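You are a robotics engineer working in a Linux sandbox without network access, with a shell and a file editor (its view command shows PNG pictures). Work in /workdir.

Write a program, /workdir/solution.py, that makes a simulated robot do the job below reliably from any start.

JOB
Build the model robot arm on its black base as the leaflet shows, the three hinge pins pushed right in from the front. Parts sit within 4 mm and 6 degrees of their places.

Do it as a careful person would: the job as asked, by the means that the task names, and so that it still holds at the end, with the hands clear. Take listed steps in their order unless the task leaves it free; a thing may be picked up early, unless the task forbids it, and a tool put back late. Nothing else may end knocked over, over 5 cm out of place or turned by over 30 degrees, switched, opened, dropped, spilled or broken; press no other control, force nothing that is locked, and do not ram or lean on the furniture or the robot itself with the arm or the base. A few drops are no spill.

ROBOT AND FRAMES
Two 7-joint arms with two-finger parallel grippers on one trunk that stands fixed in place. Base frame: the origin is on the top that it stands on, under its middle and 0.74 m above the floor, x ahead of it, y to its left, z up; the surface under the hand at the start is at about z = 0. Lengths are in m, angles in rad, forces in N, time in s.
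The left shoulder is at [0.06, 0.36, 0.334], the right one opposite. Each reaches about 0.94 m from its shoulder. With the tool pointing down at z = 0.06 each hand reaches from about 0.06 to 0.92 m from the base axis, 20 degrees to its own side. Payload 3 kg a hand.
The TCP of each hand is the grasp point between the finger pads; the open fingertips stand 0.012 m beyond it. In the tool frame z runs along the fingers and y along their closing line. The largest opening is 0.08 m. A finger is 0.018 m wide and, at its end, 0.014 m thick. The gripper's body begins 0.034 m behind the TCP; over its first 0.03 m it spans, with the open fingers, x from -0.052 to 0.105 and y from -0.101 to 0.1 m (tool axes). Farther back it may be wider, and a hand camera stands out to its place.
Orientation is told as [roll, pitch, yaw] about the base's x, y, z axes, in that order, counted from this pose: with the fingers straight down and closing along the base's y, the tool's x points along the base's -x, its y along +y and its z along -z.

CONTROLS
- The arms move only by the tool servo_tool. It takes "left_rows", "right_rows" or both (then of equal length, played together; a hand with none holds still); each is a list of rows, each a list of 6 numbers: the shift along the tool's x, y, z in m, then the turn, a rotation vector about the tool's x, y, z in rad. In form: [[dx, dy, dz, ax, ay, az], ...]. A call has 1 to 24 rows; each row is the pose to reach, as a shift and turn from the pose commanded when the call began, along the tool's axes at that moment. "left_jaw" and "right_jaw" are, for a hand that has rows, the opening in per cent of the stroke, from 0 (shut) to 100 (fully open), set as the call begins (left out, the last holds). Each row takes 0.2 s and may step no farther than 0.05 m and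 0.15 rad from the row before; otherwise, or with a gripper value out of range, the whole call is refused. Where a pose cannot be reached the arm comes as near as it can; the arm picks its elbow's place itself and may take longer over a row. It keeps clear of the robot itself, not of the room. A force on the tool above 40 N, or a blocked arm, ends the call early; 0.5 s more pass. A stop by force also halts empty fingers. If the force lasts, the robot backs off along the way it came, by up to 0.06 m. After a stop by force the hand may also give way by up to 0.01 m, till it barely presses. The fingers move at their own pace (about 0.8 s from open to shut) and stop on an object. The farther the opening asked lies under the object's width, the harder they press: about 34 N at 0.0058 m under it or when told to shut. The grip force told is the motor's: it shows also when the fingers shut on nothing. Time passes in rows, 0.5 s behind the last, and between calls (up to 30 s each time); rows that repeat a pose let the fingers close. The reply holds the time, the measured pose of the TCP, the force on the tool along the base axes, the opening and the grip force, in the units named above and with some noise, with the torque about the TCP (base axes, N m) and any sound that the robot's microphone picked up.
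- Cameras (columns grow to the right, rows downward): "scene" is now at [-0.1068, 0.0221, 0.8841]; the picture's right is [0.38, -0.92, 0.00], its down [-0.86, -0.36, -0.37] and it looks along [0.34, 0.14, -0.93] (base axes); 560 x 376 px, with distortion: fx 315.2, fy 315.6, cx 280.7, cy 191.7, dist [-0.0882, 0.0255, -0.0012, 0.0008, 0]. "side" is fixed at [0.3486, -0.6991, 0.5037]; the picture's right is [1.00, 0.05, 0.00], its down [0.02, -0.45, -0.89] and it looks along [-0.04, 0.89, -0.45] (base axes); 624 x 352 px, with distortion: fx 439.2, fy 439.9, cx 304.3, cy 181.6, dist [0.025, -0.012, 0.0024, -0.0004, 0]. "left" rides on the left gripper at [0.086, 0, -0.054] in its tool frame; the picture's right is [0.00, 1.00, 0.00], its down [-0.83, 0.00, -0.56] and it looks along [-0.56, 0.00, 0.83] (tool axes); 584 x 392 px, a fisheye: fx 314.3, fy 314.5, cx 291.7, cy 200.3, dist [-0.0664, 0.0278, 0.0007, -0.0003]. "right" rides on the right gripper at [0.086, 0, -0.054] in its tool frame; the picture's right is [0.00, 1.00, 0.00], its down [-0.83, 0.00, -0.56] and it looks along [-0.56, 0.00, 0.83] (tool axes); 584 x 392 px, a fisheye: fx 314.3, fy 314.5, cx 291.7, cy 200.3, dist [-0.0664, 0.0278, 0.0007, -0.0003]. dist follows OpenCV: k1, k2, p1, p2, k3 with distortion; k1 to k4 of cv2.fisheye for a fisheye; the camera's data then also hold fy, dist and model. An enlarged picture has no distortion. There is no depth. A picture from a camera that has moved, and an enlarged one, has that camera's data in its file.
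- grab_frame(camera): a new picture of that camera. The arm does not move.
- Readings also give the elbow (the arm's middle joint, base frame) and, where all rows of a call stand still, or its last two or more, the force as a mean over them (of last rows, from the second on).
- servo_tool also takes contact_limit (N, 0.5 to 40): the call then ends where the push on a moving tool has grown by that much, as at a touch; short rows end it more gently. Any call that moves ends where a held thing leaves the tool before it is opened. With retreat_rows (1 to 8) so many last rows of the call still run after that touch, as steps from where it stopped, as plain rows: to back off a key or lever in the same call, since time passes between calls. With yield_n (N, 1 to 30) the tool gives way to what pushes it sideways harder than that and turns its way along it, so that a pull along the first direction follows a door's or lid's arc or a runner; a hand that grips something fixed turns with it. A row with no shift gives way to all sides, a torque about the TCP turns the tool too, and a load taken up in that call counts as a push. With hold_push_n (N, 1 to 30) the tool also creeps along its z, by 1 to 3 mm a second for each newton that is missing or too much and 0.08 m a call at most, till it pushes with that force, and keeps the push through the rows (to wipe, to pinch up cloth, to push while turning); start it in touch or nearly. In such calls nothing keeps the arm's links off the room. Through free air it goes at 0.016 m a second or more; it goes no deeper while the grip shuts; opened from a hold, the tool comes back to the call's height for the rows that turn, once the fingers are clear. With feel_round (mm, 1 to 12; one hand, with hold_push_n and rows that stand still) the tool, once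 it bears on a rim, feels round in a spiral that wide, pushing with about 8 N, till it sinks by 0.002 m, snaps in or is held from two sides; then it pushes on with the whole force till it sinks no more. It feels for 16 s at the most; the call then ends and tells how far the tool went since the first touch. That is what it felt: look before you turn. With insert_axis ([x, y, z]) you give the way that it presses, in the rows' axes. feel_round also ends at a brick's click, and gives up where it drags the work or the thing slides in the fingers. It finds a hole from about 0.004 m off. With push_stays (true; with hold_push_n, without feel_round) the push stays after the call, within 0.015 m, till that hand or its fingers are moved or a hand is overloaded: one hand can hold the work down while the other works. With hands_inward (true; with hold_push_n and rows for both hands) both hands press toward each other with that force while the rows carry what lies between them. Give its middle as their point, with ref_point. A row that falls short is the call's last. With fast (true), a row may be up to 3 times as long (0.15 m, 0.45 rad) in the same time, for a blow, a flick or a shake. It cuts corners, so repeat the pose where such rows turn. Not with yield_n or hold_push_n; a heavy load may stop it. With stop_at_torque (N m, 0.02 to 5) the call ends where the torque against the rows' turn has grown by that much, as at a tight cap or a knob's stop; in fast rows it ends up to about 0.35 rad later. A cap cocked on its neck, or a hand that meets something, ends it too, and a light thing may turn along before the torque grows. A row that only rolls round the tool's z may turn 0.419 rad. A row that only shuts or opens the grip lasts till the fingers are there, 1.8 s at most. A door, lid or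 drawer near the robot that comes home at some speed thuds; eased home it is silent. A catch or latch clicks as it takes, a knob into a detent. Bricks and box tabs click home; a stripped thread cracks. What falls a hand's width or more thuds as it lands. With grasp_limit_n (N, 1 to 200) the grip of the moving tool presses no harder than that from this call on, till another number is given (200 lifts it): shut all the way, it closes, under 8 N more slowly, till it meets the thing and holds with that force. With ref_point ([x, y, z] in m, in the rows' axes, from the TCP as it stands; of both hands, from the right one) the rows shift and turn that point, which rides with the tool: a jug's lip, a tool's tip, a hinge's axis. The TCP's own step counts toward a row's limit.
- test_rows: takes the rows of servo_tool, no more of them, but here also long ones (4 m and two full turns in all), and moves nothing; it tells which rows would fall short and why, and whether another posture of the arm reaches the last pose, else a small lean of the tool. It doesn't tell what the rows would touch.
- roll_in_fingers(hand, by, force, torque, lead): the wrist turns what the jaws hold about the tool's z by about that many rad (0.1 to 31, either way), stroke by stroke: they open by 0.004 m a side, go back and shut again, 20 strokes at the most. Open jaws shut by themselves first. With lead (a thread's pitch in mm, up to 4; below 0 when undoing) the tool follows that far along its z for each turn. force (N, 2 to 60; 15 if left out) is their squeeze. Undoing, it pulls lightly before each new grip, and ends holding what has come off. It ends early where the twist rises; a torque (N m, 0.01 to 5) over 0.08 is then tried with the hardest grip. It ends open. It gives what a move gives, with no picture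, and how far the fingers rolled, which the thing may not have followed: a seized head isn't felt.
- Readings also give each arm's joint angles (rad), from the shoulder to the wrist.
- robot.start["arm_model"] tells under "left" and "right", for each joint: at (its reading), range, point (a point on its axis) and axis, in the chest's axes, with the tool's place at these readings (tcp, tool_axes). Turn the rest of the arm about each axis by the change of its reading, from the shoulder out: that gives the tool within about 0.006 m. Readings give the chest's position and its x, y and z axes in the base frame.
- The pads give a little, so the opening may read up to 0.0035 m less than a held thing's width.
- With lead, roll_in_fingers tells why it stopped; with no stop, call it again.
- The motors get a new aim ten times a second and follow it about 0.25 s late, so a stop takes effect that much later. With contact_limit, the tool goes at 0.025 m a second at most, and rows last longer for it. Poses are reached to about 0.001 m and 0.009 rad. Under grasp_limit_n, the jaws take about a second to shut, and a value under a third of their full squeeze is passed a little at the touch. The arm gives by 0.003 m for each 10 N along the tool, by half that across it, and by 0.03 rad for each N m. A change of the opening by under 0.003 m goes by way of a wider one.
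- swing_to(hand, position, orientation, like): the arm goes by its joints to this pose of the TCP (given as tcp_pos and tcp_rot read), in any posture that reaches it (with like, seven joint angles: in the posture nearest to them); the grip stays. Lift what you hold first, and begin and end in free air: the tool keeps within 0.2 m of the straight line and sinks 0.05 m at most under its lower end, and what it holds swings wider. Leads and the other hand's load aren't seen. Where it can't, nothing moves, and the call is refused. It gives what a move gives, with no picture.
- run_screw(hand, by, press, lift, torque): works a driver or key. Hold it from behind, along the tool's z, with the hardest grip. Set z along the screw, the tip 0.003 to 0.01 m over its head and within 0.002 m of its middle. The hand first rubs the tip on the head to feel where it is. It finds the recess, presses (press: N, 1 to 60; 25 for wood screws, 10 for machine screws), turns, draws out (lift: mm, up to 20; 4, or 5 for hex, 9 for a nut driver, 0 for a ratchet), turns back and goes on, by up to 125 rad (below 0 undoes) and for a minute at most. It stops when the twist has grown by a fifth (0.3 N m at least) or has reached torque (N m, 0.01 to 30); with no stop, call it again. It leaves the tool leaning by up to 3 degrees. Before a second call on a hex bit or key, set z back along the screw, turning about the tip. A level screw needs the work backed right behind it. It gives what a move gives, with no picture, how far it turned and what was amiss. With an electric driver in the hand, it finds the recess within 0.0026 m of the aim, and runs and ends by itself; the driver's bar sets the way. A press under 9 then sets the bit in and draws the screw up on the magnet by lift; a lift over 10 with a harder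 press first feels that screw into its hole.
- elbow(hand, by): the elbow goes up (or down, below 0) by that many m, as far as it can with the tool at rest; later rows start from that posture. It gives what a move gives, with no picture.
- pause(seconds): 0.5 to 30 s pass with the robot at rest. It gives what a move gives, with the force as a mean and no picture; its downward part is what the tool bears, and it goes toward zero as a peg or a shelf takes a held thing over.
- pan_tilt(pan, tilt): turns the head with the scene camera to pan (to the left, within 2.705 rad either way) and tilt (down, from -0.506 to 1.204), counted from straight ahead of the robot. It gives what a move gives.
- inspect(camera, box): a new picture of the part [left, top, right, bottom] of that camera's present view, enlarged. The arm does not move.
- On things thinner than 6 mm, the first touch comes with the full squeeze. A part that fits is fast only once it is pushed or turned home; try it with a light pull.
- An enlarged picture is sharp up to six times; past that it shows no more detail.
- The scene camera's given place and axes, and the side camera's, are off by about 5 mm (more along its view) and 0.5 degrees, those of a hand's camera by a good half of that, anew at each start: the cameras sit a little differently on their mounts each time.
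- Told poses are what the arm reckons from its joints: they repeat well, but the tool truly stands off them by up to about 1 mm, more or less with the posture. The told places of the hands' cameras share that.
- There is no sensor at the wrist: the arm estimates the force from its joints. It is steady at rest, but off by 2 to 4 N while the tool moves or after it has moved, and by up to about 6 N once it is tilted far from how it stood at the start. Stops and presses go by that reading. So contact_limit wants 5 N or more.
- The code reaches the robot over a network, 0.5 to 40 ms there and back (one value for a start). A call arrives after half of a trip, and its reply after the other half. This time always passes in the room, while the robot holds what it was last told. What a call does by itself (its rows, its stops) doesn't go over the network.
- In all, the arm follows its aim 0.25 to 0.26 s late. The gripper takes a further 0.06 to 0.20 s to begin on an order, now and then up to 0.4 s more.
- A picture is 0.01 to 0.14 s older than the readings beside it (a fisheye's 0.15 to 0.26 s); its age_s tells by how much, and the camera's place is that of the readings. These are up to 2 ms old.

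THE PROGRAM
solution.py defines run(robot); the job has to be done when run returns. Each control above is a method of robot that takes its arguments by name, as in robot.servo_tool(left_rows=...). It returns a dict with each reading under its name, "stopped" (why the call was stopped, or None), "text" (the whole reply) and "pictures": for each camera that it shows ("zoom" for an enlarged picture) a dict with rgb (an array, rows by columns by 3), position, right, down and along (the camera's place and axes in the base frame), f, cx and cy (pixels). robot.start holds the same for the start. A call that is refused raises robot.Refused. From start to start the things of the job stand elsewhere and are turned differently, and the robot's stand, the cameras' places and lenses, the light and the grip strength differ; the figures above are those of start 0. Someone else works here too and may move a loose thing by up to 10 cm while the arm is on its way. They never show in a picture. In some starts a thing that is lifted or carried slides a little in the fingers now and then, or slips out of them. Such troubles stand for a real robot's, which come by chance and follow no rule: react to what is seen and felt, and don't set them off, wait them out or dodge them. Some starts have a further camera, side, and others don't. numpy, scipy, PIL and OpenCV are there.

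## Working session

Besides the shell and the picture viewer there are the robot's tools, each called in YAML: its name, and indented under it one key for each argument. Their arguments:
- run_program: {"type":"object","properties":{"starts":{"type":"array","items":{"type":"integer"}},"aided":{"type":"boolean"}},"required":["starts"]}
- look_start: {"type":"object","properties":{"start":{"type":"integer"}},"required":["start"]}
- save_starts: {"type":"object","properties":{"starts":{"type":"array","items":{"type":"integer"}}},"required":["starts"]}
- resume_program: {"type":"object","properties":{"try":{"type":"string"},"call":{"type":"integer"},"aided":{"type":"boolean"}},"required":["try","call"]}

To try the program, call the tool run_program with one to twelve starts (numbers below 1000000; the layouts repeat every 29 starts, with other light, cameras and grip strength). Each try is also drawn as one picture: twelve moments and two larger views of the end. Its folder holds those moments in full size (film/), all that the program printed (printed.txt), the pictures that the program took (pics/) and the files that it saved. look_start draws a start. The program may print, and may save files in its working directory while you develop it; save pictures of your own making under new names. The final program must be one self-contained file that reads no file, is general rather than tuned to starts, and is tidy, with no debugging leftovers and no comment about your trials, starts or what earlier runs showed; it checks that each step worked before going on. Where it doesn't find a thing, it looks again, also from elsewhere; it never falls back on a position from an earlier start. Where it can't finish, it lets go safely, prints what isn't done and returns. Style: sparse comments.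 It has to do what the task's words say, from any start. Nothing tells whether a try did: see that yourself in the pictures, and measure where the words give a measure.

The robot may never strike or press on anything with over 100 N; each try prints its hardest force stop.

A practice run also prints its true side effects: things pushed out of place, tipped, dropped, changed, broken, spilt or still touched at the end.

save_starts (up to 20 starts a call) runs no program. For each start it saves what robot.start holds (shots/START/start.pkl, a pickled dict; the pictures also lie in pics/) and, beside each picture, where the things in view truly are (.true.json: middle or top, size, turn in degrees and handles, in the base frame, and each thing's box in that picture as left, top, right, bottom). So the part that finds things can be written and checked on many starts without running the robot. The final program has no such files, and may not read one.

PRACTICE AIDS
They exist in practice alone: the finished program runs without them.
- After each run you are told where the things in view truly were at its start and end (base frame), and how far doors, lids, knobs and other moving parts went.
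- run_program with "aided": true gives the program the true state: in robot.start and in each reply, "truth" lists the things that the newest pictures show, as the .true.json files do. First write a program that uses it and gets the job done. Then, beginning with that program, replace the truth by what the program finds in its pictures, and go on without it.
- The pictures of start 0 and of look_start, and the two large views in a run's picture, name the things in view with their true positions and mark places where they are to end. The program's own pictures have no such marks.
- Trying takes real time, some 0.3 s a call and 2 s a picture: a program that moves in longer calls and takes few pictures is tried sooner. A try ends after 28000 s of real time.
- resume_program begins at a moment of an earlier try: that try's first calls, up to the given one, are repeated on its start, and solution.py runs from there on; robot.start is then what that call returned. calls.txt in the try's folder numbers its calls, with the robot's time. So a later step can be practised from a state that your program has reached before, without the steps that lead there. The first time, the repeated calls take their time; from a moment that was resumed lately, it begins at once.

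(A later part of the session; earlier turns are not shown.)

```bash
cd /workdir; cat src/i_planner.py dev/old_job.py dev/hooks.py dev/sim.py dev/why2.py dev/takes.py dev/base.py dev/replay.py dev/log.sh dev/look.py
```

```text
# ---------------------------------------------------------------- what to do next

UP, DOWN_TO_TABLE = 40 * MM * EZ, 25 * MM * EZ
DETOUR = 1.5


class Planner(Bench):
    """Chooses hands, grips and, where no grip serves both ends, a place to set a part down and grip it anew."""

    def fitted(self, step):
        return next((p for p in self.parts if p.step is step), None)

    def loose(self, kind):
        return [p for p in self.parts if p.kind is kind and not p.step]

    def host(self, step, parts=None):
        return next(p for p in parts or self.parts if p.kind is step.host and (p.step or p.kind is BASE))

    def goal(self, step, parts=None):
        return self.host(step, parts).T @ step.place

    def way(self, step, parts=None):
        return self.host(step, parts).T[:3, :3] @ step.way

    def ahead(self, due):
        """The parts as they will stand when a step is due (None: at the end)."""
        parts, n = self.standing(), LEAFLET.index(due) if due else len(LEAFLET)
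        for step in LEAFLET[:n]:
            if not self.fitted(step):
                parts.append(Part(step.kind, self.goal(step, parts), step))
        return [p for p in parts if p.step or p.kind not in PARTS or any(p.kind is s.kind for s in LEAFLET[n:])]

    def spaces(self, parts, without):
        obstacles = Obstacles(self.table, placed([p for p in parts if p is not without]))
        return [Space(hand, obstacles, self.other(hand).column) for hand in self.hands]

    def fitting(self, space, step, parts, grips=None):
        outward = -self.way(step, parts) * (step.depth + 6 * MM)
        return Visit(space, Part(step.kind, self.goal(step, parts), step), outward, False, grips)

    def spots(self, part):
        """Free places on the table that are handy for one arm or the other, with their costs."""
        cells = Table.CELLS[::5, ::5].reshape(-1, 3)
        things = Obstacles(None, placed(self.standing(part))).room(cells + 8 * MM * EZ, ample=0.2)
        room = np.minimum(things, self.table.field[0, ::5, ::5].ravel() * MM) - part.kind.shape.radius
        away = np.linalg.norm(cells - self.host(LEAFLET[0]).middle, axis=1)
        costs = np.where(room > 10 * MM, 2 * shortfall(room, 80 * MM) + 6 * shortfall(away, 0.3), np.inf)
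        spots = []
        for hand in self.hands * 2:
            handy = costs + ((np.linalg.norm((cells - hand.shoulder)[:, :2], axis=1) - 0.42) / 0.25) ** 2
            k = handy.argmin()
            if handy[k] < np.inf:
                spots.append((0.3 * costs[k], cells[k]))
                costs[np.linalg.norm(cells - cells[k], axis=1) < 0.1] = np.inf
        return spots

    def restings(self, part):
        """Poses in which the part can be left on the table, with their costs."""
        kind, out = part.kind, []
        for cost, spot in self.spots(part):
            for stance, T in enumerate(kind.stances):
                poses = headings(kind, stance) if apply(T, kind.shape.corners)[:, 2].min() < MM else []
                out += [(cost + (stance > 0), Part(kind, shifted(T, spot - apply(T, kind.shape.middle) * [1, 1, 0])))
                        for T in poses[::1 + len(poses) // 13]]
        return out

    def direct(self, step, candidates, limit):
        parts = self.ahead(step)
        return cheapest([(0, [(Visit(space, part, UP, True), self.fitting(space, step, parts))])
                         for part in candidates for space in self.spaces(parts, part)], limit)

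    def detour(self, step, candidates, limit):
        """Takes a part now and sets it down where it can be gripped well when the step is due."""
        parts, options = self.ahead(step), []
        for part in candidates:
            now, then = self.spaces(self.standing(), part), self.spaces(parts, part)
            takes = [Visit(space, part, UP, True, askew=True) for space in now]
            fits = [self.fitting(space, step, parts) for space in then]
            for cost, resting in self.restings(part):
                firsts = [(take, Visit(take.space, resting, DOWN_TO_TABLE, False)) for take in takes]
                seconds = [(Visit(put.space, resting, UP, True), put) for put in fits]
                options += [(cost + DETOUR * (1 + part.moves), legs) for legs in itertools.product(firsts, seconds)]
        return cheapest(options, limit)

    def aside(self, candidates):
        """Any way to move one of the parts to a free place."""
        options = []
        for part in candidates:
            takes = [Visit(space, part, UP, True, askew=True) for space in self.spaces(self.standing(), part)]
            options += [(cost + part.moves, [(take, Visit(take.space, resting, DOWN_TO_TABLE, False))])
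                        for cost, resting in self.restings(part) for take in takes]
        return cheapest(options, 12)

    def plan(self, step):
        candidates = self.loose(step.kind)
        cost, transfers = self.direct(step, candidates, 9)
        if cost > 3:
            transfers = self.detour(step, candidates, min(cost, 16))[1] or transfers
        return transfers and transfers[0]


# ---------------------------------------------------------------- the job

class Job(Bench):
    def __init__(self, robot):
        super().__init__(robot)
        self.mounted = {}

    def host(self, step):
        return self.mounted[step.host]

    def goal(self, step):
        return self.host(step).T @ step.place

    def way(self, step):
        return self.host(step).T[:3, :3] @ step.way

    def taking(self, hand, part):
        space = Space(hand, self.obstacles(part), self.other(hand).column)
        return Visit(space, part.kind, part.T, 40 * MM * EZ, True)

    def putting(self, hand, step, without):
        space = Space(hand, self.obstacles(*without), self.other(hand).column)
        return Visit(space, step.kind, self.goal(step), -self.way(step) * (step.depth + 6 * MM), False)

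    def plan(self, step):
        loose = [p for p in self.parts if p.kind is step.kind and not p.step]
        pairs = []
        for hand in self.hands:
            put = self.putting(hand, step, loose)
            pairs += [(self.taking(hand, part), put) for part in loose]
        transfer, n = plan_transfer(pairs)
        return transfer, transfer and loose[n % len(loose)]

    def pick(self, part, transfer):
        hand, reach, grip = transfer.arm, transfer.take, transfer.grip
        hand.jaws(reach.opening)
        self.travel(hand, reach.trail[0])
        hand.rest()
        view = self.view(hand.camera, part.corners, [part], FIXED)
        guess = fit([Guess(part.kind.shape, part.T, ON_TABLE)], [view], 8 * MM)
        note("pick look", guess.score(), guess.seen, twist_to(part.T, guess.T, part.middle) * 1e3)  # dev
        keep("pick", [guess], [view], hand=hand.T)  # dev
        change, part.T = guess.T @ inv(part.T), guess.T
        T = change @ reach.T
        hand.move(change @ reach.before[-1])
        hand.settle(blend(change @ reach.before[-1], T, 0.4), -T[:3, 2])
        hand.move(T, step=4 * MM, contact_limit=12)
        hand.jaws(0)
        if abs(hand.width + 1.5 * MM - grip.width) > 4 * MM:
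            raise Mishap(f"the {part.kind.name} is not in the grip")
        hand.held, hand.grip = part, grip
        hand.move(*[change @ A for A in reach.after], step=12 * MM)

    def align(self, hand, step, observer, reach):
        """Measures the held part against its host."""
        part, host = hand.held, self.host(step)
        points = np.vstack([part.corners, host.corners])
        views = [self.view(hand.camera, points, [part, host])]
        if observer:
            views.append(self.view(observer.camera, points, [part, host], OTHER_CAMERA))
        held = Guess(part.kind.shape, part.T, spread([2, 0.5, 2], [0.7, 3, 0.7], hand.T[:3, :3]))
        target = Guess(host.kind.shape, host.T, spread([1.5, 1.5, 1], 1))
        fit([held, target], views, reach)
        note("  align", held.score(), held.seen, target.score(), target.seen, "rel", twist_to(step.place, part.kind.nearest(inv(target.T) @ held.T, step.place), apply(step.place, part.kind.shape.middle)) * 1e3, "held", twist_to(part.T, held.T, part.middle) * 1e3, "host", twist_to(host.T, target.T, host.middle) * 1e3)  # dev
        keep("align " + step.title, [held, target], views, hand=hand.T)  # dev
        part.T, host.T = held.T, target.T
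        hand.grip = Grip(inv(held.T) @ hand.T, hand.grip.width)

    def seat_pose(self, hand, step, short=0.0):
        """The tool's pose that has the held part in its place, or that far short of it."""
        return shifted(step.kind.nearest(self.goal(step), hand.held.T) @ hand.grip.T, -short * self.way(step))

    def short(self, hand, step):
        return (self.goal(step)[:3, 3] - hand.held.T[:3, 3]) @ self.way(step)

    def push_home(self, hand, step, offset):
        """Slides the held part in; tells whether it got to its seat."""
        shorts = [np.inf]
        hand.settle(shifted(self.seat_pose(hand, step, step.depth + 2 * MM), offset), -self.way(step))
        while True:
            end = shifted(self.seat_pose(hand, step, -1.5 * MM), offset)
            stopped = hand.play(straight(hand.aim, end, 2.5 * MM), contact_limit=5 if len(shorts) < 2 else 7)
            shorts.append(self.short(hand, step))
            note("  short", shorts[-1] * 1e3, "push", hand.force @ self.way(step))  # dev
            if not stopped or shorts[-1] < 1.5 * MM or shorts[-1] > shorts[-2] - 1.5 * MM:
                return shorts[-1] < 2.5 * MM

    def insert(self, step, transfer, observer):
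        hand, reach = transfer.arm, transfer.put
        self.travel(hand, reach.trail[0])
        hand.rest()
        self.align(hand, step, observer, 6 * MM)
        across = self.host(step).T[:3, :3] @ np.eye(3)[abs(step.way) < 0.5].T
        for offset in ((0, 0), (0, 0), (1, 0), (-1, 0), (0, 1), (0, -1)):
            for _ in range(3):
                hand.settle(self.seat_pose(hand, step, step.depth + 5 * MM), -self.way(step))
                self.align(hand, step, observer, 3 * MM)
                shift, angle = gap(hand.aim, self.seat_pose(hand, step, step.depth + 5 * MM))
                if shift < 1.0 * MM and angle < 0.8 * DEG:
                    break
            if self.push_home(hand, step, across @ offset * 1.2 * MM):
                break
            hand.move(shifted(hand.aim, -self.way(step) * (step.depth + 5 * MM - self.short(hand, step))), step=4 * MM)
        else:
            raise Mishap(f"the {step.title} does not go in")
        hand.rest()
        self.align(hand, step, observer, 3 * MM)
        part, hand.held = hand.held, None
        part.T, part.step = step.kind.nearest(part.T, self.goal(step)), step
        self.mounted[step.kind] = part
        hand.jaws(reach.opening)
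        hand.move(hand.aim @ inv(reach.T) @ reach.after[0], step=10 * MM)
        host = self.host(step)
        views = [self.view(h.camera, np.vstack([part.corners, host.corners]), [part, host], OTHER_CAMERA) for h in (hand, observer) if h]
        a, b = Guess(part.kind.shape, self.goal(step), spread(1.5, 1.5)), Guess(host.kind.shape, host.T, spread(1, 1))
        fit([a, b], views, 4 * MM)
        note("  after ", a.score(), a.seen, b.score(), b.seen, "rel", twist_to(step.place, step.kind.nearest(inv(b.T) @ a.T, step.place), apply(inv(b.T), part.middle)) * 1e3)  # dev
        keep("after " + step.title, [a, b], views, hand=hand.T)  # dev
        part.T, host.T = a.T, b.T

    def mount(self, step):
        transfer, part = self.plan(step)
        if not transfer:
            raise Mishap("no plan")
        hand, other = transfer.arm, self.other(transfer.arm)
        note("STEP", step.title, hand.name, transfer.cost, transfer.take.T[:3, 2], transfer.put.T[:3, 2])  # dev
        gear = hand_balls(transfer.take.opening, hand.side)
        reserved = hand.filled(np.vstack([transfer.take.trail[::3], transfer.put.trail[::3]]), gear)
        way, goal = self.way(step), shifted(self.goal(step), -self.way(step) * (step.depth + 5 * MM))
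        tool = shifted(transfer.put.T, -way * (step.depth + 5 * MM))
        first = unit((tool @ MOUNT)[:3, 3] - apply(goal, step.kind.shape.middle))
        points = np.vstack([apply(T, s.points[s.luck < 0.02]) for s, T in ((step.kind.shape, goal), (step.host.shape, self.host(step).T))])
        hiders = [(p.kind.shape, p.T) for p in self.parts if p not in (part, self.host(step))] + [(hand_shape(transfer.grip.width), tool)]
        cost, q = self.vantage(other, points, lambda ways: 2 * (ways @ first) ** 2 + 2 * (ways @ way + 0.35) ** 2, [reserved], (0.22, 0.32), hiders)
        note("vantage", cost)  # dev
        if q is None:
            self.make_way(other, reserved)
        else:
            self.travel(other, q)
        self.pick(part, transfer)
        self.insert(step, transfer, None if q is None else other)


def run(robot):
    job = Job(robot)
    dev_start(job)  # dev
    job.calibrate(job.mounted[BASE])
    for step in LEAFLET:
        job.mount(step)
import pickle, time
np.set_printoptions(precision=2, suppress=True, linewidth=250)
_T0 = time.process_time(); _N = [0]
def note(*a):
    with open("log.txt", "a") as f: print(f"{time.process_time()-_T0:5.0f}", *[f"{x:.3f}" if isinstance(x, float) else str(x).replace("\n", "") for x in a], file=f)
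def keep(tag, guesses, views, **more):
    _N[0] += 1
    names = {id(k.shape): k.name for k in KIT}
    rec = dict(tag=tag, guesses=[(names.get(id(g.shape)), g.start, g.T, g.prior, g.about) for g in guesses], more=more,
               views=[dict(rgb=cv2.imencode(".jpg", v.picture.rgb, [1, 97])[1], start=v.start, T=v.picture.T, f=v.picture.f, centre=v.picture.centre, prior=v.prior,
                           hiders=[(names.get(id(s), getattr(s, "width", None)), T) for s, T in v.hiders]) for v in views])
    with open("looks.pkl", "ab") as f: pickle.dump(rec, f)
    note("  kept", _N[0] - 1, tag)
_S = [0]
def keep_survey(job, sights):
    _S[0] += 1
    if _S[0] == 1: pickle.dump((heights(sights, job.parts, 0.06), [(p.kind.name, p.T) for p in job.parts]), open("map.pkl", "wb"))
    out = [dict(name=s.camera.name, rgb=cv2.imencode(".jpg", s.picture.rgb.clip(0, 255).round().astype(np.uint8), [1, 95])[1], blind=np.packbits(s.picture.blind), T=s.picture.T, f=s.picture.f, centre=s.picture.centre) for s in sights]
    pickle.dump(dict(pics=out, parts=[(p.kind.name, p.T) for p in job.parts]), open(f"survey{_S[0]}.pkl", "wb"))
    note("survey", _S[0], len(sights), "lacking", [k.name for k in job.lacking()])
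def odd(reply):
    usual = ("time", "left_", "right_", "chest", "head", "left joints", "right joints", "stopped")
    return [l for l in reply["text"].splitlines() if not l.startswith(usual)] or ""
def dev_resume(robot):
    if "left" not in robot.start.get("pictures", {}):
        robot.start["pictures"] = {n: robot.grab_frame(camera=n)["pictures"][n] for n in ("left", "right", "scene")}
class Recorder:
    def __init__(self, robot):
        self.robot, self.Refused, self.start = robot, robot.Refused, robot.start
        self.save("start", {}, robot.start)
    def save(self, name, args, reply):
        if isinstance(reply, dict):
            reply = dict(reply, pictures={k: {a: b for a, b in v.items() if a != "rgb"} for k, v in (reply.get("pictures") or {}).items()})
        with open("calls.pkl", "ab") as f: pickle.dump((name, args, reply), f)
    def __getattr__(self, name):
        def call(**args):
            try: reply = getattr(self.robot, name)(**args)
            except self.Refused as e: self.save(name, args, str(e)); raise
            self.save(name, args, reply); return reply
        return call
"""offline rehearsal of the planner on true layouts"""
exec(open('/workdir/dev/sv.py').read())
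import os
def setup(s):
    d=pickle.load(open(f'/workdir/shots/{s}/start.pkl','rb')); ts=things(s)
    class R: start=d
    j=Planner(R)
    for h in j.hands: h.q=PARKED.copy()
    if os.path.exists(f'/workdir/dev/map{s}.pkl'):
        h,ps=pickle.load(open(f'/workdir/dev/map{s}.pkl','rb')); j.parts=[Part(NAMES[n],T) for n,T in ps]
    else:
        j.parts=true_parts(ts); h=np.zeros(Table.CELLS.shape[:2]); x,y=Table.CELLS[...,0],Table.CELLS[...,1]
        pins=[p for p in j.parts if p.kind is PIN]; mid=sorted(pins,key=lambda p:p.middle[1])[1]
        j.parts.append(Part(PIN_REST,mid.T@inv(at(0,25.6,14,LEVEL))))
        for t in ts:
            T=pose(rz(t['yaw']*DEG),t['centre'][:2]+[0])
            if t['name']=='leaflet': paint(h,T,(-.21,.21),(-.1,.1),lambda p:np.clip((p[...,1]+.105)*1.9,.06,.27)); paint(h,T,(-.22,.22),(.1,.4),.27)
            if t['name']=='stylus': j.parts.append(Part(RACK,T@at(-122))); paint(h,T,(.2,.7),(.05,.3),.27); paint(h,T,(.13,.7),(-.13,.05),.04)
        edge=max(p.middle[1] for p in j.parts)+.15; h[y>edge]=.14; h[(y>edge+.06)&(x>.34)]=.48
        h[x>.785]=1.5; h[(x<-.08)&(h==0)]=.016
        for c,r in (((0,.36),.1),((0,-.36),.1),((-.03,0),.07)): h[(np.hypot(x-c[0],y-c[1])<r)&(h==0)]=.016
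    j.table=Table(h); return j
ln=lambda T:np.arccos(np.clip(-T[2,2],-1,1))/DEG
def run(s):
    j=setup(s); B=j.host(LEAFLET[0]); t0=time.time()
    line=f'{s:2d} {B.T[0,3]:.2f},{B.T[1,3]:.2f},{heading(B.T)/DEG:4.0f} '
    for st in LEAFLET:
        c,tr=j.direct(st,j.loose(st.kind),9); txt=f'{c:.1f}' if tr else 'X'
        if c>3:
            c2,tr2=j.detour(st,j.loose(st.kind),min(c,16))
            if tr2: txt+=f'>{c2:.1f}'; tr=tr2
        if not tr:
            part=j.loose(st.kind)[0]; sp=j.spaces(j.parts,part)
            cp=cheapest([(0,[(j.fitting(x,st,j.parts),)]) for x in sp],9)[0]
            ct=cheapest([(0,[(Visit(x,p,UP,True),)]) for p in j.loose(st.kind) for x in j.spaces(j.parts,p)],9)[0]
            txt+=f'!!{st.title}(take {ct:.1f} put {cp:.1f})'
        else: part=tr[0].part
        part.T=j.goal(st); part.step=st; line+=' '+txt
    print(line,f'{time.time()-t0:.0f}s',flush=True)
if __name__=='__main__' and 'sim.py' in sys.argv[0]:
    for s in map(int,sys.argv[1:]): run(s)
exec(open('/workdir/dev/sim.py').read())
def advance(j,title):
    for st in LEAFLET:
        if st.title.startswith(title): return st
        c,tr=j.direct(st,j.loose(st.kind),9) if st.kind.count>1 else (0,None)
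        part=tr[0].part if tr else j.loose(st.kind)[0]; part.T=j.goal(st); part.step=st
def diag(v):
    arm=v.space.arm; T=v.tools.reshape(-1,4,4); w=np.repeat([g.width for g in v.grips],v.tools.shape[1]); ok=np.isfinite(lean_cost(T)); T,w=T[ok],w[ok]
    h=np.array([v.squeeze(t[None],hand_corners(x+7*MM),2*len(FINGER_SKIN[::6]))[0] for t,x in zip(T,w)]); n0=len(T); T,w=T[np.isfinite(h)],w[np.isfinite(h)]
    if not len(T): return f'{arm.name[0]}: hand 0/{n0}'
    q,i=arm.solve(T,48)
    if not len(q): return f'{arm.name[0]}: hand {len(T)}/{n0} no ik'
    room=v.space.room(q,hand_balls(w[0],arm.side),True); k=room.min(1).argmax(); b=room[k].argmin()
    own=np.r_[arm.owner,[7]*40]
    return f'{arm.name[0]}: hand {len(T)}/{n0} ik {len(set(i))} free {len(set(i[room.min(1)>0]))} best {room[k].min()*1e3:.0f}mm ball {b}(link {own[b]}) lean {ln(T[i[k]]):.0f}'
if __name__=='__main__' and 'why2' in sys.argv[0]:
  for a in sys.argv[1:]:
    s,title=a.split(':'); j=setup(int(s)); st=advance(j,title)
    if title.endswith('motor') and title.startswith('base') or 'pin' in title:
        print(a,'PUT',*[diag(j.fitting(x,st,j.parts)) for x in j.spaces(j.parts,None)]); continue
    for p in j.loose(st.kind):
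        near=sorted((Obstacles(None,placed([o])).room(apply(p.T,p.kind.shape.points[::5]),ample=.2).min(),o.kind.name) for o in j.parts if o is not p)[:2]
        print(a,p.middle[:2],f'{heading(p.T)/DEG:.0f}',*[f'{n[:6]} {d*1e3:.0f}' for d,n in near],*[diag(Visit(x,p,UP,True)) for x in j.spaces(j.parts,p)],sep=' | ')
"""which parts cannot be taken at the start, with everything else cleared away"""
exec(open('/workdir/dev/why2.py').read())
for s in map(int,sys.argv[1:]):
    j=setup(s)
    for p in j.parts:
        if p.kind not in PARTS: continue
        fixed=[o for o in j.parts if o.kind not in PARTS]
        c,tr=cheapest([(0,[(Visit(x,p,UP,True,askew=True),)]) for x in j.spaces(fixed,p)],9)
        if c>2.2: print(s,p.kind.name,p.middle[:2],f'{heading(p.T)/DEG:.0f} cost {c:.1f}',f'skew {tr[0].take.skew/DEG:.0f} lean {ln(tr[0].take.T):.0f}' if tr else [diag(Visit(x,p,UP,True,askew=True)) for x in j.spaces(fixed,p)],flush=True)
import sys,glob,pickle,json,time; sys.path.insert(0,'/workdir')
for _f in sorted(glob.glob('/workdir/src/*.py')): exec(compile(open(_f).read(),_f,'exec'))
from truth import things
from mont import mont
np.set_printoptions(precision=3,suppress=True,linewidth=200)
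NAMES={k.name:k for k in KIT}; NAMES['model base']=BASE
def from_truth(t):
    k=NAMES[t['name']]; R=rz(t['yaw']*DEG)@rx(t['tilt']*DEG)
    return Part(k,pose(R,t['centre'])@pose(None,-k.shape.middle))
def true_parts(ts): return [from_truth(t) for t in ts if t['name'] in NAMES]
def paint(h,T,x,y,z):
    p=apply(inv(T),Table.CELLS); m=(p[...,0]>x[0])&(p[...,0]<x[1])&(p[...,1]>y[0])&(p[...,1]<y[1]); h[m]=np.maximum(h,z(p) if callable(z) else z)[m]
def true_table(ts):
    h=np.zeros(Table.CELLS.shape[:2])
    for t in ts:
        T=pose(rz(t['yaw']*DEG),t['centre'][:2]+[0])
        if t['name']=='leaflet': paint(h,T,(-.21,.21),(-.1,.1),lambda p:np.minimum((p[...,1]+.1)*1.7+.01,.27))
        if t['name']=='stylus': paint(h,T,(-.255,.015),(-.02,.02),.02)
    h[Table.CELLS[...,0]>0.82]=1
    return Table(h)
"""replay(RUN_dir) -> a robot that serves the recorded replies"""
exec(open('/workdir/dev/sv.py').read())
def keep(*a,**k): pass
def keep_survey(*a): pass
def odd(r): return ''
class End(BaseException): pass
class Replay:
    class Refused(Exception): pass
    def __init__(self,run):
        self.dir=glob.glob(f'/workdir/runs/{run}*')[0]; self.calls=[]; self.n=0
        with open(self.dir+'/calls.pkl','rb') as f:
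            while True:
                try: self.calls.append(pickle.load(f))
                except EOFError: break
        self.files={}
        for f in sorted(glob.glob(self.dir+'/pics/*.png'),key=lambda f:int(f.split('/')[-1].split('_')[0])): self.files.setdefault(f.split('_')[-1][:-4],[]).append(f)
        self.start=self.fill(self.calls[0][2])
    def fill(self,r):
        for k,v in r['pictures'].items(): v['rgb']=cv2.imread(self.files[k].pop(0))[...,::-1].copy()
        return r
    def __getattr__(self,name):
        def call(**a):
            self.n+=1
            if self.n>=len(self.calls): raise End('end of record')
            n,args,r=self.calls[self.n]
            if n!=name: raise End(f'diverged at {self.n}: {name} vs {n}')
            if isinstance(r,str): raise self.Refused(r)
            return self.fill(r)
        return call
def frames_of(e):
    out=[]; tb=e.__traceback__
    while tb: out.append(tb.tb_frame); tb=tb.tb_next
    return {f.f_code.co_name:f.f_locals for f in out}
#!/bin/bash
grep -v "kept\|swing.* $\|calib \|play.*{} err.*w [0-9.]*  $\|_jaw.*w [0-9.]*  $\|: 12} err.*w [0-9.]*  $" /workdir/runs/$1*/log.txt | sed 's/  */ /g; s/contact_limit/cl/; s/stopped in row \([0-9]*\) (.* hand): the force on the tool changed.*/TOUCH \1/' | cut -c1-${2:-200}
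"""python dev/look.py RUN i j k ... -> /tmp/look.png with overlays"""
exec(open('/workdir/dev/base.py').read())
def looks(run):
    out=[]
    with open(glob.glob(f'/workdir/runs/{int(run):03d}_*')[0]+'/looks.pkl' if str(run).isdigit() else f'/workdir/runs/{run}/looks.pkl','rb') as f:
        while True:
            try: out.append(pickle.load(f))
            except EOFError: return out
def views_of(rec,fitted=True):
    vs=[]
    for v in rec['views']:
        hs=[(NAMES[n].shape if isinstance(n,str) else hand_shape(n),T) for n,T in v['hiders'] if n is not None]
        w=View(Picture(cv2.imdecode(v['rgb'],1),v['start'],v['f'],v['centre']),hs,v['prior'])
        if fitted: w.picture.T=v['T']
        vs.append(w)
    return vs
def draw(view,gs,scale=1):
    im=np.clip((view.picture.rgb/255.)**0.7*255,0,255).astype(np.uint8)
    im=cv2.resize(im,None,fx=scale,fy=scale,interpolation=cv2.INTER_CUBIC)
    for k,(s,T) in enumerate(gs):
        e=Edges(view.picture,s,T,MM,view.hiders+[g for j,g in enumerate(gs) if j!=k],700)
        for u in e.uv: 
            x,y=((u+.5)*scale-.5).round().astype(int); im[y:y+1+(scale>1),x:x+1+(scale>1)]=[(255,0,0),(0,255,0),(255,0,255),(0,255,255)][k%4]
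    return im
if __name__=='__main__' and len(sys.argv)>2 and 'look.py' in sys.argv[0]:
    L=looks(sys.argv[1]); ims=[]
    for i in map(int,sys.argv[2:]):
        for v in views_of(L[i]):
            im=draw(v,[(NAMES[g[0]].shape,g[2]) for g in L[i]['guesses'] if g[0]]); cv2.putText(im,f"{i} {L[i]['tag']}",(5,15),0,.5,(255,255,0)); ims.append(im)
    H=max(i.shape[0] for i in ims);W=max(i.shape[1] for i in ims); n=3 if len(ims)!=4 else 2
    ims=[np.pad(i,((0,H-i.shape[0]),(0,W-i.shape[1]),(0,0))) for i in ims]; ims+=[ims[0]*0]*(-len(ims)%n)
    cv2.imwrite('/tmp/look.png',np.vstack([np.hstack(ims[k:k+n]) for k in range(0,len(ims),n)])[...,::-1])
```

```bash
cd /workdir; ls runs; ls runs/016* runs/015* | head -60; cat dev/sv.py; cat dev/refine.py | head -60; dev/log.sh 015 170 | head -90
```

```text
003_start0
004_start0
005_start0
006_start0
007_start24
007_start4
008_start0
009_start17
009_start22
010_start11
011_start11
012_start11
013_start11
014_start11
015_start11
015_start18
016_start19
017_start19
018_start19
019_start19
020_start19
021_start10
021_start22
022_start17
022_start5
023_start0
023_start1
023_start2
023_start3
023_start39
023_start4
023_start46
023_start51
023_start6
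023_start7
023_start8
023_start9
024_start12
024_start13
024_start14
025_start12
025_start15
runs/015_start11:
calls.txt
film
film.png
log.txt
looks.pkl
pics
printed.txt
solution.py

runs/015_start18:
calls.txt
film
film.png
log.txt
looks.pkl
pics
printed.txt
solution.py

runs/016_start19:
calls.txt
film
film.png
log.txt
looks.pkl
pics
printed.txt
solution.py
exec(open('/workdir/dev/base.py').read())
def survey(s):
    d=pickle.load(open(sorted(glob.glob(f'/workdir/runs/02[23]_start{s}/survey.pkl'))[-1],'rb')); out=[]
    for p in d['pics']:
        rgb=cv2.imdecode(p['rgb'],1); P=Picture(rgb,p['T'],p['f'],p['centre']); P.blind=np.unpackbits(p['blind'])[:rgb.shape[0]*rgb.shape[1]].reshape(rgb.shape[:2])>0
        P.name,P.q=p['name'],p['q']; out.append(P)
    return d['start'],out
def note(*a):
    if VERB: print(*[f"{x:.2f}" if isinstance(x,(float,np.floating)) else x for x in a])
VERB=0
class FakeCam:
    def __init__(s,name,T): s.name,s.told,s.fix=name,T,np.eye(4)
def overview(st,P):
    arms=[Arm(st,n) for n in('left','right')]; balls=[np.array(MAST)[:-7]*MM]; solids=[]
    for a,q in zip(arms,P.q):
        own=a.name==P.name
        balls.append(a.filled(q,hand_balls(.08,a.side)[:0 if own else None],0))
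        if own: solids=[apply(a.tool(q),s.corners) for s in hand_shape(.08).solids]
    return Overview(FakeCam(P.name,P.T),P,np.vstack(balls),solids)
def err(part,truth):
    c=[t for t in truth if t.kind is part.kind]
    if not c: return 0,0
    t=min(c,key=lambda t:np.linalg.norm(t.middle-part.middle))
    return np.linalg.norm(t.middle-part.middle)*1e3,gap(part.kind.nearest(part.T,t.T),t.T)[1]/DEG
def map_image(h,parts):
    im=cv2.applyColorMap((np.sqrt(np.minimum(h,.5)/.5)*255).astype(np.uint8),cv2.COLORMAP_TURBO)
    for so,T in placed(parts): fill(im,np.c_[Table.index(*apply(T,so.corners).T[:2])][:,::-1].astype(float),(255,255,255))
    return im[::-1,::-1]
"""python dev/refine.py RUN... : refines the dimensions below on recorded looks"""
import sys; RUNS=sys.argv[1:]; sys.argv=['x']
exec(open('/workdir/dev/look.py').read())
from scipy.spatial import cKDTree
def ch(x,z,half,r,hosts=(0,)): return [mouth(circle(r)+(x,z),1,s*half,s,hosts) for s in(-1,1)]
D={
'base':(dict(x0=-72,x1=60,hy=50,h=18,r=33,hb=36,p=12,hp=64,hx=-52.5,hr=6.6),lambda x0,x1,hy,h,r,hb,p,hp,hx,hr:Shape([box((x0,x1),hy,(0,h),None,.6),lathe([(r,h-1),(r,hb)],None,.6),box(p,p,(hb-1,hp),None,1.)],[mouth(circle(hr)+(hx,0),2,h,1)])),
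'dial ring':(dict(r=29.5,h=10,s=12.5),lambda r,h,s:Shape([lathe([(r,0),(r,h)],None,.6)],[mouth(rectangle(s,s),2,h,1),mouth(rectangle(s,s),2,0,-1)])),
'turret':(dict(r=31,hd=25.7,hx=23,hy=20,e=64,c=6,top=70,cy=10.4,px=18.5,hz=50.3,hr=4.45),lambda r,hd,hx,hy,e,c,top,cy,px,hz,hr:Shape([lathe([(r,0),(r,hd)],None,.8),box(hx,hy,(25,e),None,.6)]+[prism([(-hx,25),(hx,25),(hx,top-c),(hx-c,top),(c-hx,top),(-hx,top-c)],1,(s*cy,s*hy),None,.6) for s in(-1,1)],ch(0,hz,hy,hr,(1,2,3))+[mouth(rectangle(px,10.6),2,e,1,(1,)),mouth(rectangle(12.5,12.5),2,0,-1)])),
'lower arm':(dict(hx=18,hz=55,c=2,hy=10,h=31,hr=4.45),lambda hx,hz,c,hy,h,hr:Shape([prism(rectangle(hx,hz,c),1,(-hy,hy),None,1.)],ch(0,h,hy,hr)+ch(0,-h,hy,hr))),
'elbow housing':(dict(hx=24,hy=20,e=5,c=5,cy=10.4,h=78,r=16,top=90,sy=16,sx=70,sc=4,s0=42,s1=56,hz=18.2,hr=4.45,mr=6.7,mx=-53,ky=10.5,k0=48.5,k1=71.5),lambda hx,hy,e,c,cy,h,r,top,sy,sx,sc,s0,s1,hz,hr,mr,mx,ky,k0,k1:Shape([box(hx,hy,(e,h),None,.6),lathe([(r,77),(r,top)],None,.8),prism([(-23,-sy),(-23,sy),(sc-sx,sy),(-sx,sy-sc),(-sx,sc-sy),(sc-sx,-sy)],2,(s0,s1),None,1.)]+[prism([(-hx,c),(c-hx,0),(hx-c,0),(hx,c),(hx,40),(-hx,40)],1,(s*cy,s*hy),None,.6) for s in(-1,1)],ch(0,hz,hy,hr,(0,3,4))+[mouth(circle(mr),2,top,1,(1,)),mouth(circle(mr)+(mx,0),2,s1,1,(2,)),mouth(rectangle(ky,(k0,k1)),0,hx,1)])),
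'forearm':(dict(b0=-23.2,b1=20.8,hb=16,bev=3.5,L=53,ty=10,tz=11,hx=36.7,hr=4.45,tb=1),lambda b0,b1,hb,bev,L,ty,tz,hx,hr,tb:Shape([box((b0,b1),hb,hb,None,bev),box(L,ty,tz,None,tb)],ch(hx,0,ty,hr,(1,)))),
'wrist housing':(dict(hy=20,cx=52,hz=18,hx=16,hr=4.45,fx=54,fr=10.5,ky=10.5,kz=11.5),lambda hy,cx,hz,hx,hr,fx,fr,ky,kz:Shape([prism(np.r_[circle(hy)+(cx,0),[(0,hy),(0,-hy)]],2,(-hz,hz),None,.6)],ch(hx,0,hy,hr)+[mouth(circle(fr)+(fx,0),2,hz*s,s) for s in(-1,1)]+[mouth(rectangle(ky,kz),0,0,-1)])),
'axis motor':(dict(r=14,z1=16.5,zc=38.2,rc=12.2,top=40,z0=10.3,rt=4,zt=3,rp=6),lambda r,z1,zc,rc,top,z0,rt,zt,rp:Shape([lathe([(r,z1),(r,zc),(rc,top)]),lathe([(r,z0),(r,z1)],None,.4),lathe([(rt,0),(rp,zt),(rp,11)])])),
'tool flange':(dict(r=15,z0=24.5,top=36,rt=8.5,zt=1.5,rs=10,hr=7.5),lambda r,z0,top,rt,zt,rs,hr:Shape([lathe([(r,z0),(r,top-.8),(r-.8,top)]),lathe([(rt,0),(rs,zt),(rs,25)])],[mouth(circle(hr),2,top,1)])),
'hinge pin':(dict(r=9,z0=43,top=56,rt=1.3,zt=6,rs=4),lambda r,z0,top,rt,zt,rs:Shape([lathe([(r,z0),(r,top-1.2),(r-1.2,top)]),lathe([(rt,0),(rs,zt),(rs,44)])])),
'stylus':(dict(r=7,z0=66,top=84,rt=1.5,zt=10,rs=5),lambda r,z0,top,rt,zt,rs:Shape([lathe([(r,z0),(r,top-2),(r-2,top)]),lathe([(rt,0),(rs,zt),(rs,67)])])),
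}
par={n:{k:float(v) for k,v in D[n][0].items()} for n in D}
import os
if os.path.exists('/tmp/par.pkl'):
    for n,p in pickle.load(open('/tmp/par.pkl','rb')).items(): par[n].update({k:v for k,v in p.items() if k in par[n]})
data=[]
for run in RUNS:
    for r in looks(run):
        if r['tag'].startswith(('after','survey')): continue
        if r['tag'].startswith('align') and data and data[-1]['tag']==r['tag'] and sum(d['tag']==r['tag'] for d in data[-3:])>=3: continue
        data.append(r)
idx={}
for n in par:
    for k in par[n]: idx[n,k]=len(idx)
N=len(idx)
for it in range(3):
    sh={n:D[n][1](**par[n]) for n in D}; pert={n:[D[n][1](**{**par[n],k:par[n][k]+0.2}) for k in par[n]] for n in D}
    H=np.eye(N)*2; g=np.array([2*(D[n][0][k]-par[n][k]) for n,k in idx]); sc={n:[] for n in D}
    for r in data:
        vs=views_of(r,False); gs=[Guess(sh[x[0]],x[2],x[3] if r['tag']!='calib' else ON_TABLE) for x in r['guesses']]
        for v in vs: v.prior=spread(.6,.1)
        fit(gs,vs,2.5*MM,800)
        if min(x.score() for x in gs if x.seen>30)<.75: continue
        nb=len(gs); P=block_diag(*[x.prior for x in gs+vs]); M=len(P); Hl=np.zeros((N+M,N+M)); gl=np.zeros(N+M); Hl[N:,N:]=P
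        gl[N:]=-P@np.concatenate([twist_to(x.start,x.T,x.about) for x in gs]+[twist_to(v.start,v.picture.T,v.about) for v in vs])
        for i,(G,x) in enumerate(zip(gs,r['guesses'])):
            n=x[0]; sc[n].append(G.score())
            for k,(v,e) in enumerate(zip(vs,G.edges)):
                if len(e.local)<10: continue
                p=v.picture; miss,sure=e.match(G.T,.5*MM); J=e.slopes(G.T,G.about); uv=p.project(apply(G.T,e.local)); cols=[]
                for q in pert[n]:
                    X,Tn,_,_=q.outline(apply(inv(G.T),p.eye),0); u2=p.project(apply(G.T,X)); t2=unit(p.project(apply(G.T,X+Tn*MM))-u2)
                    _,j=cKDTree(u2).query(uv); n2=t2[j][:,::-1]*[1,-1]; cs=dot(n2,e.normal); nn=unit(n2*np.sign(cs)[:,None]+e.normal)
                    d=dot(u2[j]-uv,nn)*e.pixel*1e3/0.2; cols.append(np.where((abs(cs)>.95)&(abs(d)<1.6),d,0))
                A=np.c_[np.array(cols).T*MM,J,-J@lever(G.about-v.about)]; w=sure*.2/max(.15*MM,.6*e.pixel)**2
                ii=np.r_[[idx[n,a] for a in par[n]],N+6*i+np.arange(6),N+6*(nb+k)+np.arange(6)]
                Hl[np.ix_(ii,ii)]+=(A*w[:,None]).T@A; gl[ii]+=A.T@(w*miss)
        X=np.linalg.solve(Hl[N:,N:],Hl[N:,:N]); H+=Hl[:N,:N]-Hl[:N,N:]@X; g+=gl[:N]-X.T@gl[N:]
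    for n,k in (('base','x1'),('elbow housing','top'),('turret','top'),('base','hp'),('forearm','L'),('hinge pin','top'),('stylus','top'),('axis motor','top'),('tool flange','top')):
        H[idx[n,k],idx[n,k]]+=200; g[idx[n,k]]+=200*(D[n][0][k]-par[n][k])
    d=np.linalg.solve(H,g); sd=np.sqrt(np.diag(np.linalg.inv(H)))
    for n,k in idx: par[n][k]+=np.clip(1.3*d[idx[n,k]],-1,1)
    print(it,{n[:6]:round(float(np.mean(s)),3) for n,s in sc.items() if s},flush=True)
/workdir/runs/015_start11/log.txt: 1 calibrated [ 1.1 -0.12 0.08 1.82 -1.37 -7.85] [[-0.92 1.79 1.12 6.21 -6.01 3.28] [ 0.44 1.15 5.52 4.25 2.19 4.46]] sd [0.16 0.16 0.39
/workdir/runs/015_start11/log.txt: 2 STEP dial ring right 2.371 [-0.34 0.02 -0.94] [-0.34 -0.05 -0.94]
/workdir/runs/015_start11/log.txt: 3 vantage 2.038
/workdir/runs/015_start11/log.txt: 3 pick look 0.997 381 [ 0.71 0.39 0.13 -2.19 -1.88 5.8 ]
/workdir/runs/015_start11/log.txt: 3 align 0.928 504 0.956 703 rel [-0.65 -0.25 74.27 5.95 9.79 1.7 ] held [-0.08 0.12 1.03 5.48 -7.85 5.94] host [ 0.58 -0.04 0.49 -1.77 
/workdir/runs/015_start11/log.txt: 3 align 0.933 461 0.953 657 rel [-1.05 -0.83 32.56 12.87 4.45 0.76] held [-0.01 -0.16 0.22 5.38 -6.66 -2.94] host [ 0.28 -0.18 0.13 -0.
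/workdir/runs/015_start11/log.txt: 4 play right 13 {'cl': 5} err [-0.61 0.25 1.98 -0.05 -0.87 1.52] F [-2.4 0.1 0.7] w 0.058 TOUCH 13
/workdir/runs/015_start11/log.txt: 4 short 0.480 push -0.708
/workdir/runs/015_start11/log.txt: 4 align 0.874 316 0.932 550 rel [-0.05 0.63 0.28 9.34 1.09 5.01] held [ 0.39 0.21 0.08 1.77 -9. 5.39] host [-0.82 0.31 0.28 -0.74 -0.8 
/workdir/runs/015_start11/log.txt: 4 after 0.933 405 0.849 638 rel [-0.23 0.62 -0.03 -4.12 -6.18 2.99]
/workdir/runs/015_start11/log.txt: 4 STEP turret right 0.481 [-0. -0. -1.] [ 0. -0. -1.]
/workdir/runs/015_start11/log.txt: 4 vantage 1.321
/workdir/runs/015_start11/log.txt: 5 pick look 0.857 372 [ 0.51 0.33 -0.01 -3.07 6.78 6.67]
/workdir/runs/015_start11/log.txt: 5 align 0.866 523 0.926 625 rel [ 0.12 -1.96 64.91 23.56 7.66 2.37] held [ -1.28 -0.17 0.53 9.39 -23.96 1.97] host [-0.29 -0.1 -0.36 -0
/workdir/runs/015_start11/log.txt: 5 align 0.811 464 0.891 574 rel [ 0.35 0.23 23.07 2.07 1.68 0.08] held [-0.22 0.06 -0.07 3.96 -2.89 1. ] host [-0.07 -0.16 -0.32 -0.23 
/workdir/runs/015_start11/log.txt: 5 play right 9 {'cl': 5} err [-0.6 0.29 2.38 1.97 -1.8 -1.91] F [-0.6 -0.1 2.1] w 0.046 TOUCH 9
/workdir/runs/015_start11/log.txt: 5 short 0.880 push -2.103
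/workdir/runs/015_start11/log.txt: 5 align 0.828 520 0.884 537 rel [-0.1 0.25 0.55 13.45 9.07 -3.38] held [ 0.17 0.12 -0.13 8.15 -8.54 -1.61] host [-0.69 0.28 0.2 -0.84 1
/workdir/runs/015_start11/log.txt: 5 after 0.893 616 0.719 540 rel [-1.54 0.72 0.85 -3.59 -7.28 -0.16]
/workdir/runs/015_start11/log.txt: 5 STEP lower arm left 1.268 [-0.5 -0.03 -0.87] [-0.86 -0.13 -0.5 ]
/workdir/runs/015_start11/log.txt: 5 vantage 0.595
/workdir/runs/015_start11/log.txt: 5 pick look 0.170 185 [ -5.02 -0.39 -0.01 -0.13 -0.7 -49.88]
/workdir/runs/015_start11/log.txt: 5 play left 12 {'cl': 12} err [10.88 -0.52 18.21 -4.18 -4.91 2.01] F [ 0.6 -2. 2.9] w 0.054 TOUCH 9
/workdir/runs/015_start18/log.txt: 1 calibrated [ 0.55 -0.02 -0.05 0.23 0.11 2.94] [[ 2.56 -0.96 3.58 1.45 3.08 6.03] [ 0.74 -0.48 1.34 7.59 -1.01 2.16]] sd [0.16 0.16 0.
/workdir/runs/015_start18/log.txt: 1 STEP dial ring right 1.093 [-0.16 0.06 -0.98] [-0.06 0.16 -0.98]
/workdir/runs/015_start18/log.txt: 2 vantage 1.057
/workdir/runs/015_start18/log.txt: 2 pick look 0.997 381 [-0.39 0.98 0.12 1.19 0.67 -9.84]
/workdir/runs/015_start18/log.txt: 2 align 0.939 721 0.943 675 rel [ 0.19 0.02 74.56 -4.34 -13.88 1.65] held [ -0.16 0.28 1.09 -16.84 -5.85 0.15] host [ 0.11 0.19 0.51 -1
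/workdir/runs/015_start18/log.txt: 2 align 0.939 717 0.949 527 rel [ 0.17 -0. 33.07 2.08 0.66 3.1 ] held [ 0.1 0.03 -0.07 -0.8 0.78 1.83] host [-0.28 -0.02 0.32 -1.13 0.1
/workdir/runs/015_start18/log.txt: 2 play right 13 {'cl': 5} err [-0.03 0.32 1.97 1.35 -1.69 -1.89] F [1.2 0. 0.9] w 0.058 TOUCH 13
/workdir/runs/015_start18/log.txt: 2 short 0.468 push -0.897
/workdir/runs/015_start18/log.txt: 2 align 0.935 528 0.951 476 rel [ 0.19 -0.03 0.39 0.58 -10.21 6.32] held [ 0.07 -0.05 -0.11 -8.87 -2.75 8.11] host [ 0.02 0.49 0.08 1.8
/workdir/runs/015_start18/log.txt: 2 after 0.973 594 0.945 600 rel [ 0.26 -0.08 0.23 -0.95 1.24 -6.13]
/workdir/runs/015_start18/log.txt: 2 STEP turret left 1.906 [-0.73 -0.24 -0.64] [-0.71 -0.28 -0.64]
/workdir/runs/015_start18/log.txt: 3 vantage 0.895
/workdir/runs/015_start18/log.txt: 3 pick look 0.992 283 [ 0.56 0.61 -0.07 -2.31 0.58 -8.62]
/workdir/runs/015_start18/log.txt: 3 align 0.966 430 0.935 411 rel [-0.61 -0.67 65.4 5.94 0.75 2.98] held [-0.15 -0.23 0.51 1.03 -5.17 4.91] host [ 0.47 -0.46 -0.6 1.49 3
/workdir/runs/015_start18/log.txt: 3 align 0.978 439 0.926 409 rel [ 0.27 0.38 22.72 0.35 -1.26 -0.05] held [-0.08 -0.17 -0.24 -1.61 -0.02 1.73] host [ 0.04 -0.13 -0.24 0
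/workdir/runs/015_start18/log.txt: 3 play left 9 {'cl': 5} err [ 0.05 -0.15 2.02 -1.05 -0.79 -0.05] F [ 1.6 -1. 2.1] w 0.046 TOUCH 9
/workdir/runs/015_start18/log.txt: 3 short 0.515 push -2.099
/workdir/runs/015_start18/log.txt: 3 align 0.982 397 0.936 372 rel [ 0.27 -0. 0.43 0.83 -3.28 1.51] held [-0.02 -0. -0.22 -2.24 -1.16 1.38] host [-0.05 0.05 -0.14 -0.53 0
/workdir/runs/015_start18/log.txt: 3 after 0.983 478 0.948 454 rel [-0.05 0.56 0.2 -1.14 -3.04 -5.27]
/workdir/runs/015_start18/log.txt: 3 STEP lower arm left 1.435 [-0.5 -0.01 -0.87] [-0.81 -0.31 -0.5 ]
/workdir/runs/015_start18/log.txt: 3 vantage 0.715
/workdir/runs/015_start18/log.txt: 4 pick look 0.991 185 [ 0.54 -0.85 0.02 0.81 1.7 0.88]
/workdir/runs/015_start18/log.txt: 4 align 0.935 312 0.962 359 rel [ 1.94 -0.36 89.47 5.65 15.45 0.63] held [-0.35 -0.3 -0.12 2.04 2.05 1.79] host [-0.5 0.21 0.23 -9.3 -0
/workdir/runs/015_start18/log.txt: 4 align 0.944 320 0.911 395 rel [-1.42 0.29 48.96 -9.46 -6.83 7.21] held [ 0.3 0.08 0.12 -3.53 7.14 3.5 ] host [ 0.59 -0.84 -0.09 5.62 
/workdir/runs/015_start18/log.txt: 4 align 0.950 319 0.929 382 rel [-0.23 0.98 48.96 0.82 2.82 -6.27] held [ 0.42 0.1 -0.01 0.21 -2.46 -0.17] host [-0.11 -0.34 -0.08 -0.4
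/workdir/runs/015_start18/log.txt: 4 play left 19 {'cl': 5} err [0.04 0.48 1.46 3.4 0.4 1.87] F [ 1.7 -1.9 1.6] w 0.036 TOUCH 19
/workdir/runs/015_start18/log.txt: 4 short -0.045 push -1.585
/workdir/runs/015_start18/log.txt: 4 align 0.789 183 0.912 436 rel [ 0.3 0.05 0.21 -4.24 4.36 8.22] held [ 0.11 -0.23 0.54 -4. 5.59 -4.36] host [ -0.03 0.49 0.28 -3.15 0.
/workdir/runs/015_start18/log.txt: 4 after 0.728 219 0.887 517 rel [ 0.1 -0.04 1.05 -1.8 -1.63 1.16]
/workdir/runs/015_start18/log.txt: 4 STEP shoulder pin left 2.284 [ 0.26 0.02 -0.97] [-0. 0.72 -0.69]
/workdir/runs/015_start18/log.txt: 5 vantage 2.675
/workdir/runs/015_start18/log.txt: 5 pick look 0.986 182 [ 0.69 -1.27 -0. -0.06 0.54 -2.22]
/workdir/runs/015_start18/log.txt: 5 align 0.936 308 0.964 305 rel [ -0.95 -88.81 0.55 -13.69 -0. -3.26] held [-0.02 0.11 -0.21 -4.16 12.79 6.58] host [ 0.24 -0.01 -0.21 
/workdir/runs/015_start18/log.txt: 5 align 0.958 307 0.962 412 rel [ 0.81 -47.38 0.46 11.38 0. 2.41] held [ 0.62 -0.53 0.54 3.2 -6.37 -6.97] host [ 0.19 0.02 0.23 -3.8 1.
/workdir/runs/015_start18/log.txt: 6 align 0.942 306 0.973 409 rel [ -0.19 -47.78 0.04 3.94 0. 2.02] held [-0.07 -0.02 -0.02 0.19 0.86 3.98] host [ 0.08 -0.11 0.01 -0.04 
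/workdir/runs/015_start18/log.txt: 6 play left 19 {'cl': 5} err [-0.92 -0.55 -0.39 3. -1.36 2.37] F [-2.9 0.4 1.2] w 0.017 
/workdir/runs/015_start18/log.txt: 6 short -0.447 push -2.563
/workdir/runs/015_start18/log.txt: 6 align 0.897 36 0.933 456 rel [-0.17 -0.02 -0.12 18.94 -0. -6.62] held [ -0.43 0.15 -0.12 5.27 -13.39 -8.6 ] host [ 0.18 0.04 -0.23 -1
/workdir/runs/015_start18/log.txt: 6 after 0.972 119 0.974 513 rel [ -0.13 0.07 -0.8 -1.3 -0. -16.97]
/workdir/runs/015_start18/log.txt: 6 STEP elbow housing left 0.634 [-0.17 -0.02 -0.98] [-0.06 0.15 -0.99]
/workdir/runs/015_start18/log.txt: 6 vantage 0.815
/workdir/runs/015_start18/log.txt: 7 pick look 0.978 274 [ 0.67 -0.04 -0.02 -3.34 -2.66 -4.44]
/workdir/runs/015_start18/log.txt: 7 align 0.858 410 0.804 127 rel [ 2.43 0.6 86.96 5.75 -16.21 -16.06] held [ 0.62 -1.06 -0.83 -16.5 -7.55 -6.05] host [-0.74 0.73 0.56 -
/workdir/runs/015_start18/log.txt: 7 align 0.801 460 0.918 94 rel [ 0.68 0.2 46.61 -2.94 0.62 -6.43] held [ 0.13 -0.37 -0.23 -5.54 -0.82 -0.98] host [ 0.01 0.27 0.12 -2.8
/workdir/runs/015_start18/log.txt: 7 play left 19 {'cl': 5} err [ 0.9 0.46 36.3 -2.4 2.12 0.53] F [ 0.7 -1.1 1. ] w 0.040 TOUCH 6
/workdir/runs/015_start18/log.txt: 7 short 34.808 push -0.987
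/workdir/runs/015_start18/log.txt: 7 play left 15 {'cl': 7} err [-0.28 -0.07 35.4 -4.63 -3.03 1.79] F [ 0.2 -0.6 -0.4] w 0.040 TOUCH 3
/workdir/runs/015_start18/log.txt: 7 short 33.899 push 0.408
/workdir/runs/015_start18/log.txt: 7 align 0.878 453 0.916 99 rel [-1.09 0.72 48.33 -1.68 24.38 -0.09] held [-0.67 0.95 0.74 15.46 7.73 0.22] host [-0. 0.14 0. -2.87 -2.4
/workdir/runs/015_start18/log.txt: 7 align 0.885 464 0.898 99 rel [-0.44 0.54 48.52 0.78 12.54 0.64] held [-0.11 0.28 -0.03 -0.84 -1.84 2.01] host [-0.04 0.24 0.05 -4.65 
/workdir/runs/015_start18/log.txt: 7 play left 19 {'cl': 5} err [ 0.4 1.3 36.41 5.45 1.3 -1.44] F [1.1 0.4 1.1] w 0.040 TOUCH 6
/workdir/runs/015_start18/log.txt: 7 short 34.927 push -1.108
/workdir/runs/015_start18/log.txt: 7 play left 15 {'cl': 7} err [ 0.64 0.28 35.9 6.01 2.58 -1.27] F [ 0.3 -0.9 -0.8] w 0.040 TOUCH 3
/workdir/runs/015_start18/log.txt: 7 short 34.407 push 0.819
/workdir/runs/015_start18/log.txt: 7 align 0.869 456 0.888 96 rel [-0.54 0.53 46.68 -2.79 2.46 1.67] held [ 0.12 -0.03 0.05 -0.01 -0.74 -0.19] host [-0.33 0.08 0.06 -2.13
/workdir/runs/015_start18/log.txt: 7 play left 19 {'cl': 5} err [-0.06 1.19 32.99 -1.91 -1.99 -1.05] F [ 1.2 -1.9 -0.3] w 0.040 TOUCH 8
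/workdir/runs/015_start18/log.txt: 7 short 31.486 push 0.349
/workdir/runs/015_start18/log.txt: 7 play left 14 {'cl': 7} err [-0.3 0.63 -0.02 -3.77 -2.73 -1.05] F [ 0.9 -0.8 1.5] w 0.040 
/workdir/runs/015_start18/log.txt: 7 short -1.516 push -1.478
/workdir/runs/015_start18/log.txt: 7 align 0.847 401 0.994 14 rel [ 0.61 0.22 -1.61 3.18 -3.03 -10.4 ] held [-0.03 0.09 -0.08 2.04 -0.28 -0.19] host [-0.2 0.07 -0. -0.13 
/workdir/runs/015_start18/log.txt: 7 after 0.683 570 0.897 14 rel [ 2.34 0.89 0.26 1.34 18.16 -20.98]
/workdir/runs/015_start18/log.txt: 8 STEP elbow pin left 1.855 [ 0.5 0.04 -0.87] [ 0.24 0.75 -0.62]
/workdir/runs/015_start18/log.txt: 8 vantage 1.859
/workdir/runs/015_start18/log.txt: 8 pick look 0.980 170 [ 1.25 -0.67 0.12 0.1 -1.7 -2.35]
/workdir/runs/015_start18/log.txt: 8 align 0.924 303 0.874 440 rel [ -1.86 -88.95 1.99 -12. -0. -3.88] held [ 0.44 -0.59 0.71 -3.37 8.4 1.2 ] host [ 0.79 -1.77 -1.21 2.91
/workdir/runs/015_start18/log.txt: 8 align 0.909 224 0.791 535 rel [ 0.6 -47.93 -0.02 7.1 0. 3.77] held [-0.02 -0.4 0.29 2.23 -6.32 -0.59] host [ 0.07 0.52 -0.05 0.17 1.3
/workdir/runs/015_start18/log.txt: 8 align 0.913 226 0.803 528 rel [ -0.06 -48.17 -0.4 -0.31 0. 8.41] held [ 0.3 -0.32 0.28 -0.9 2.57 3.7 ] host [ 0.04 -0.28 0.01 -2.22 -
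```

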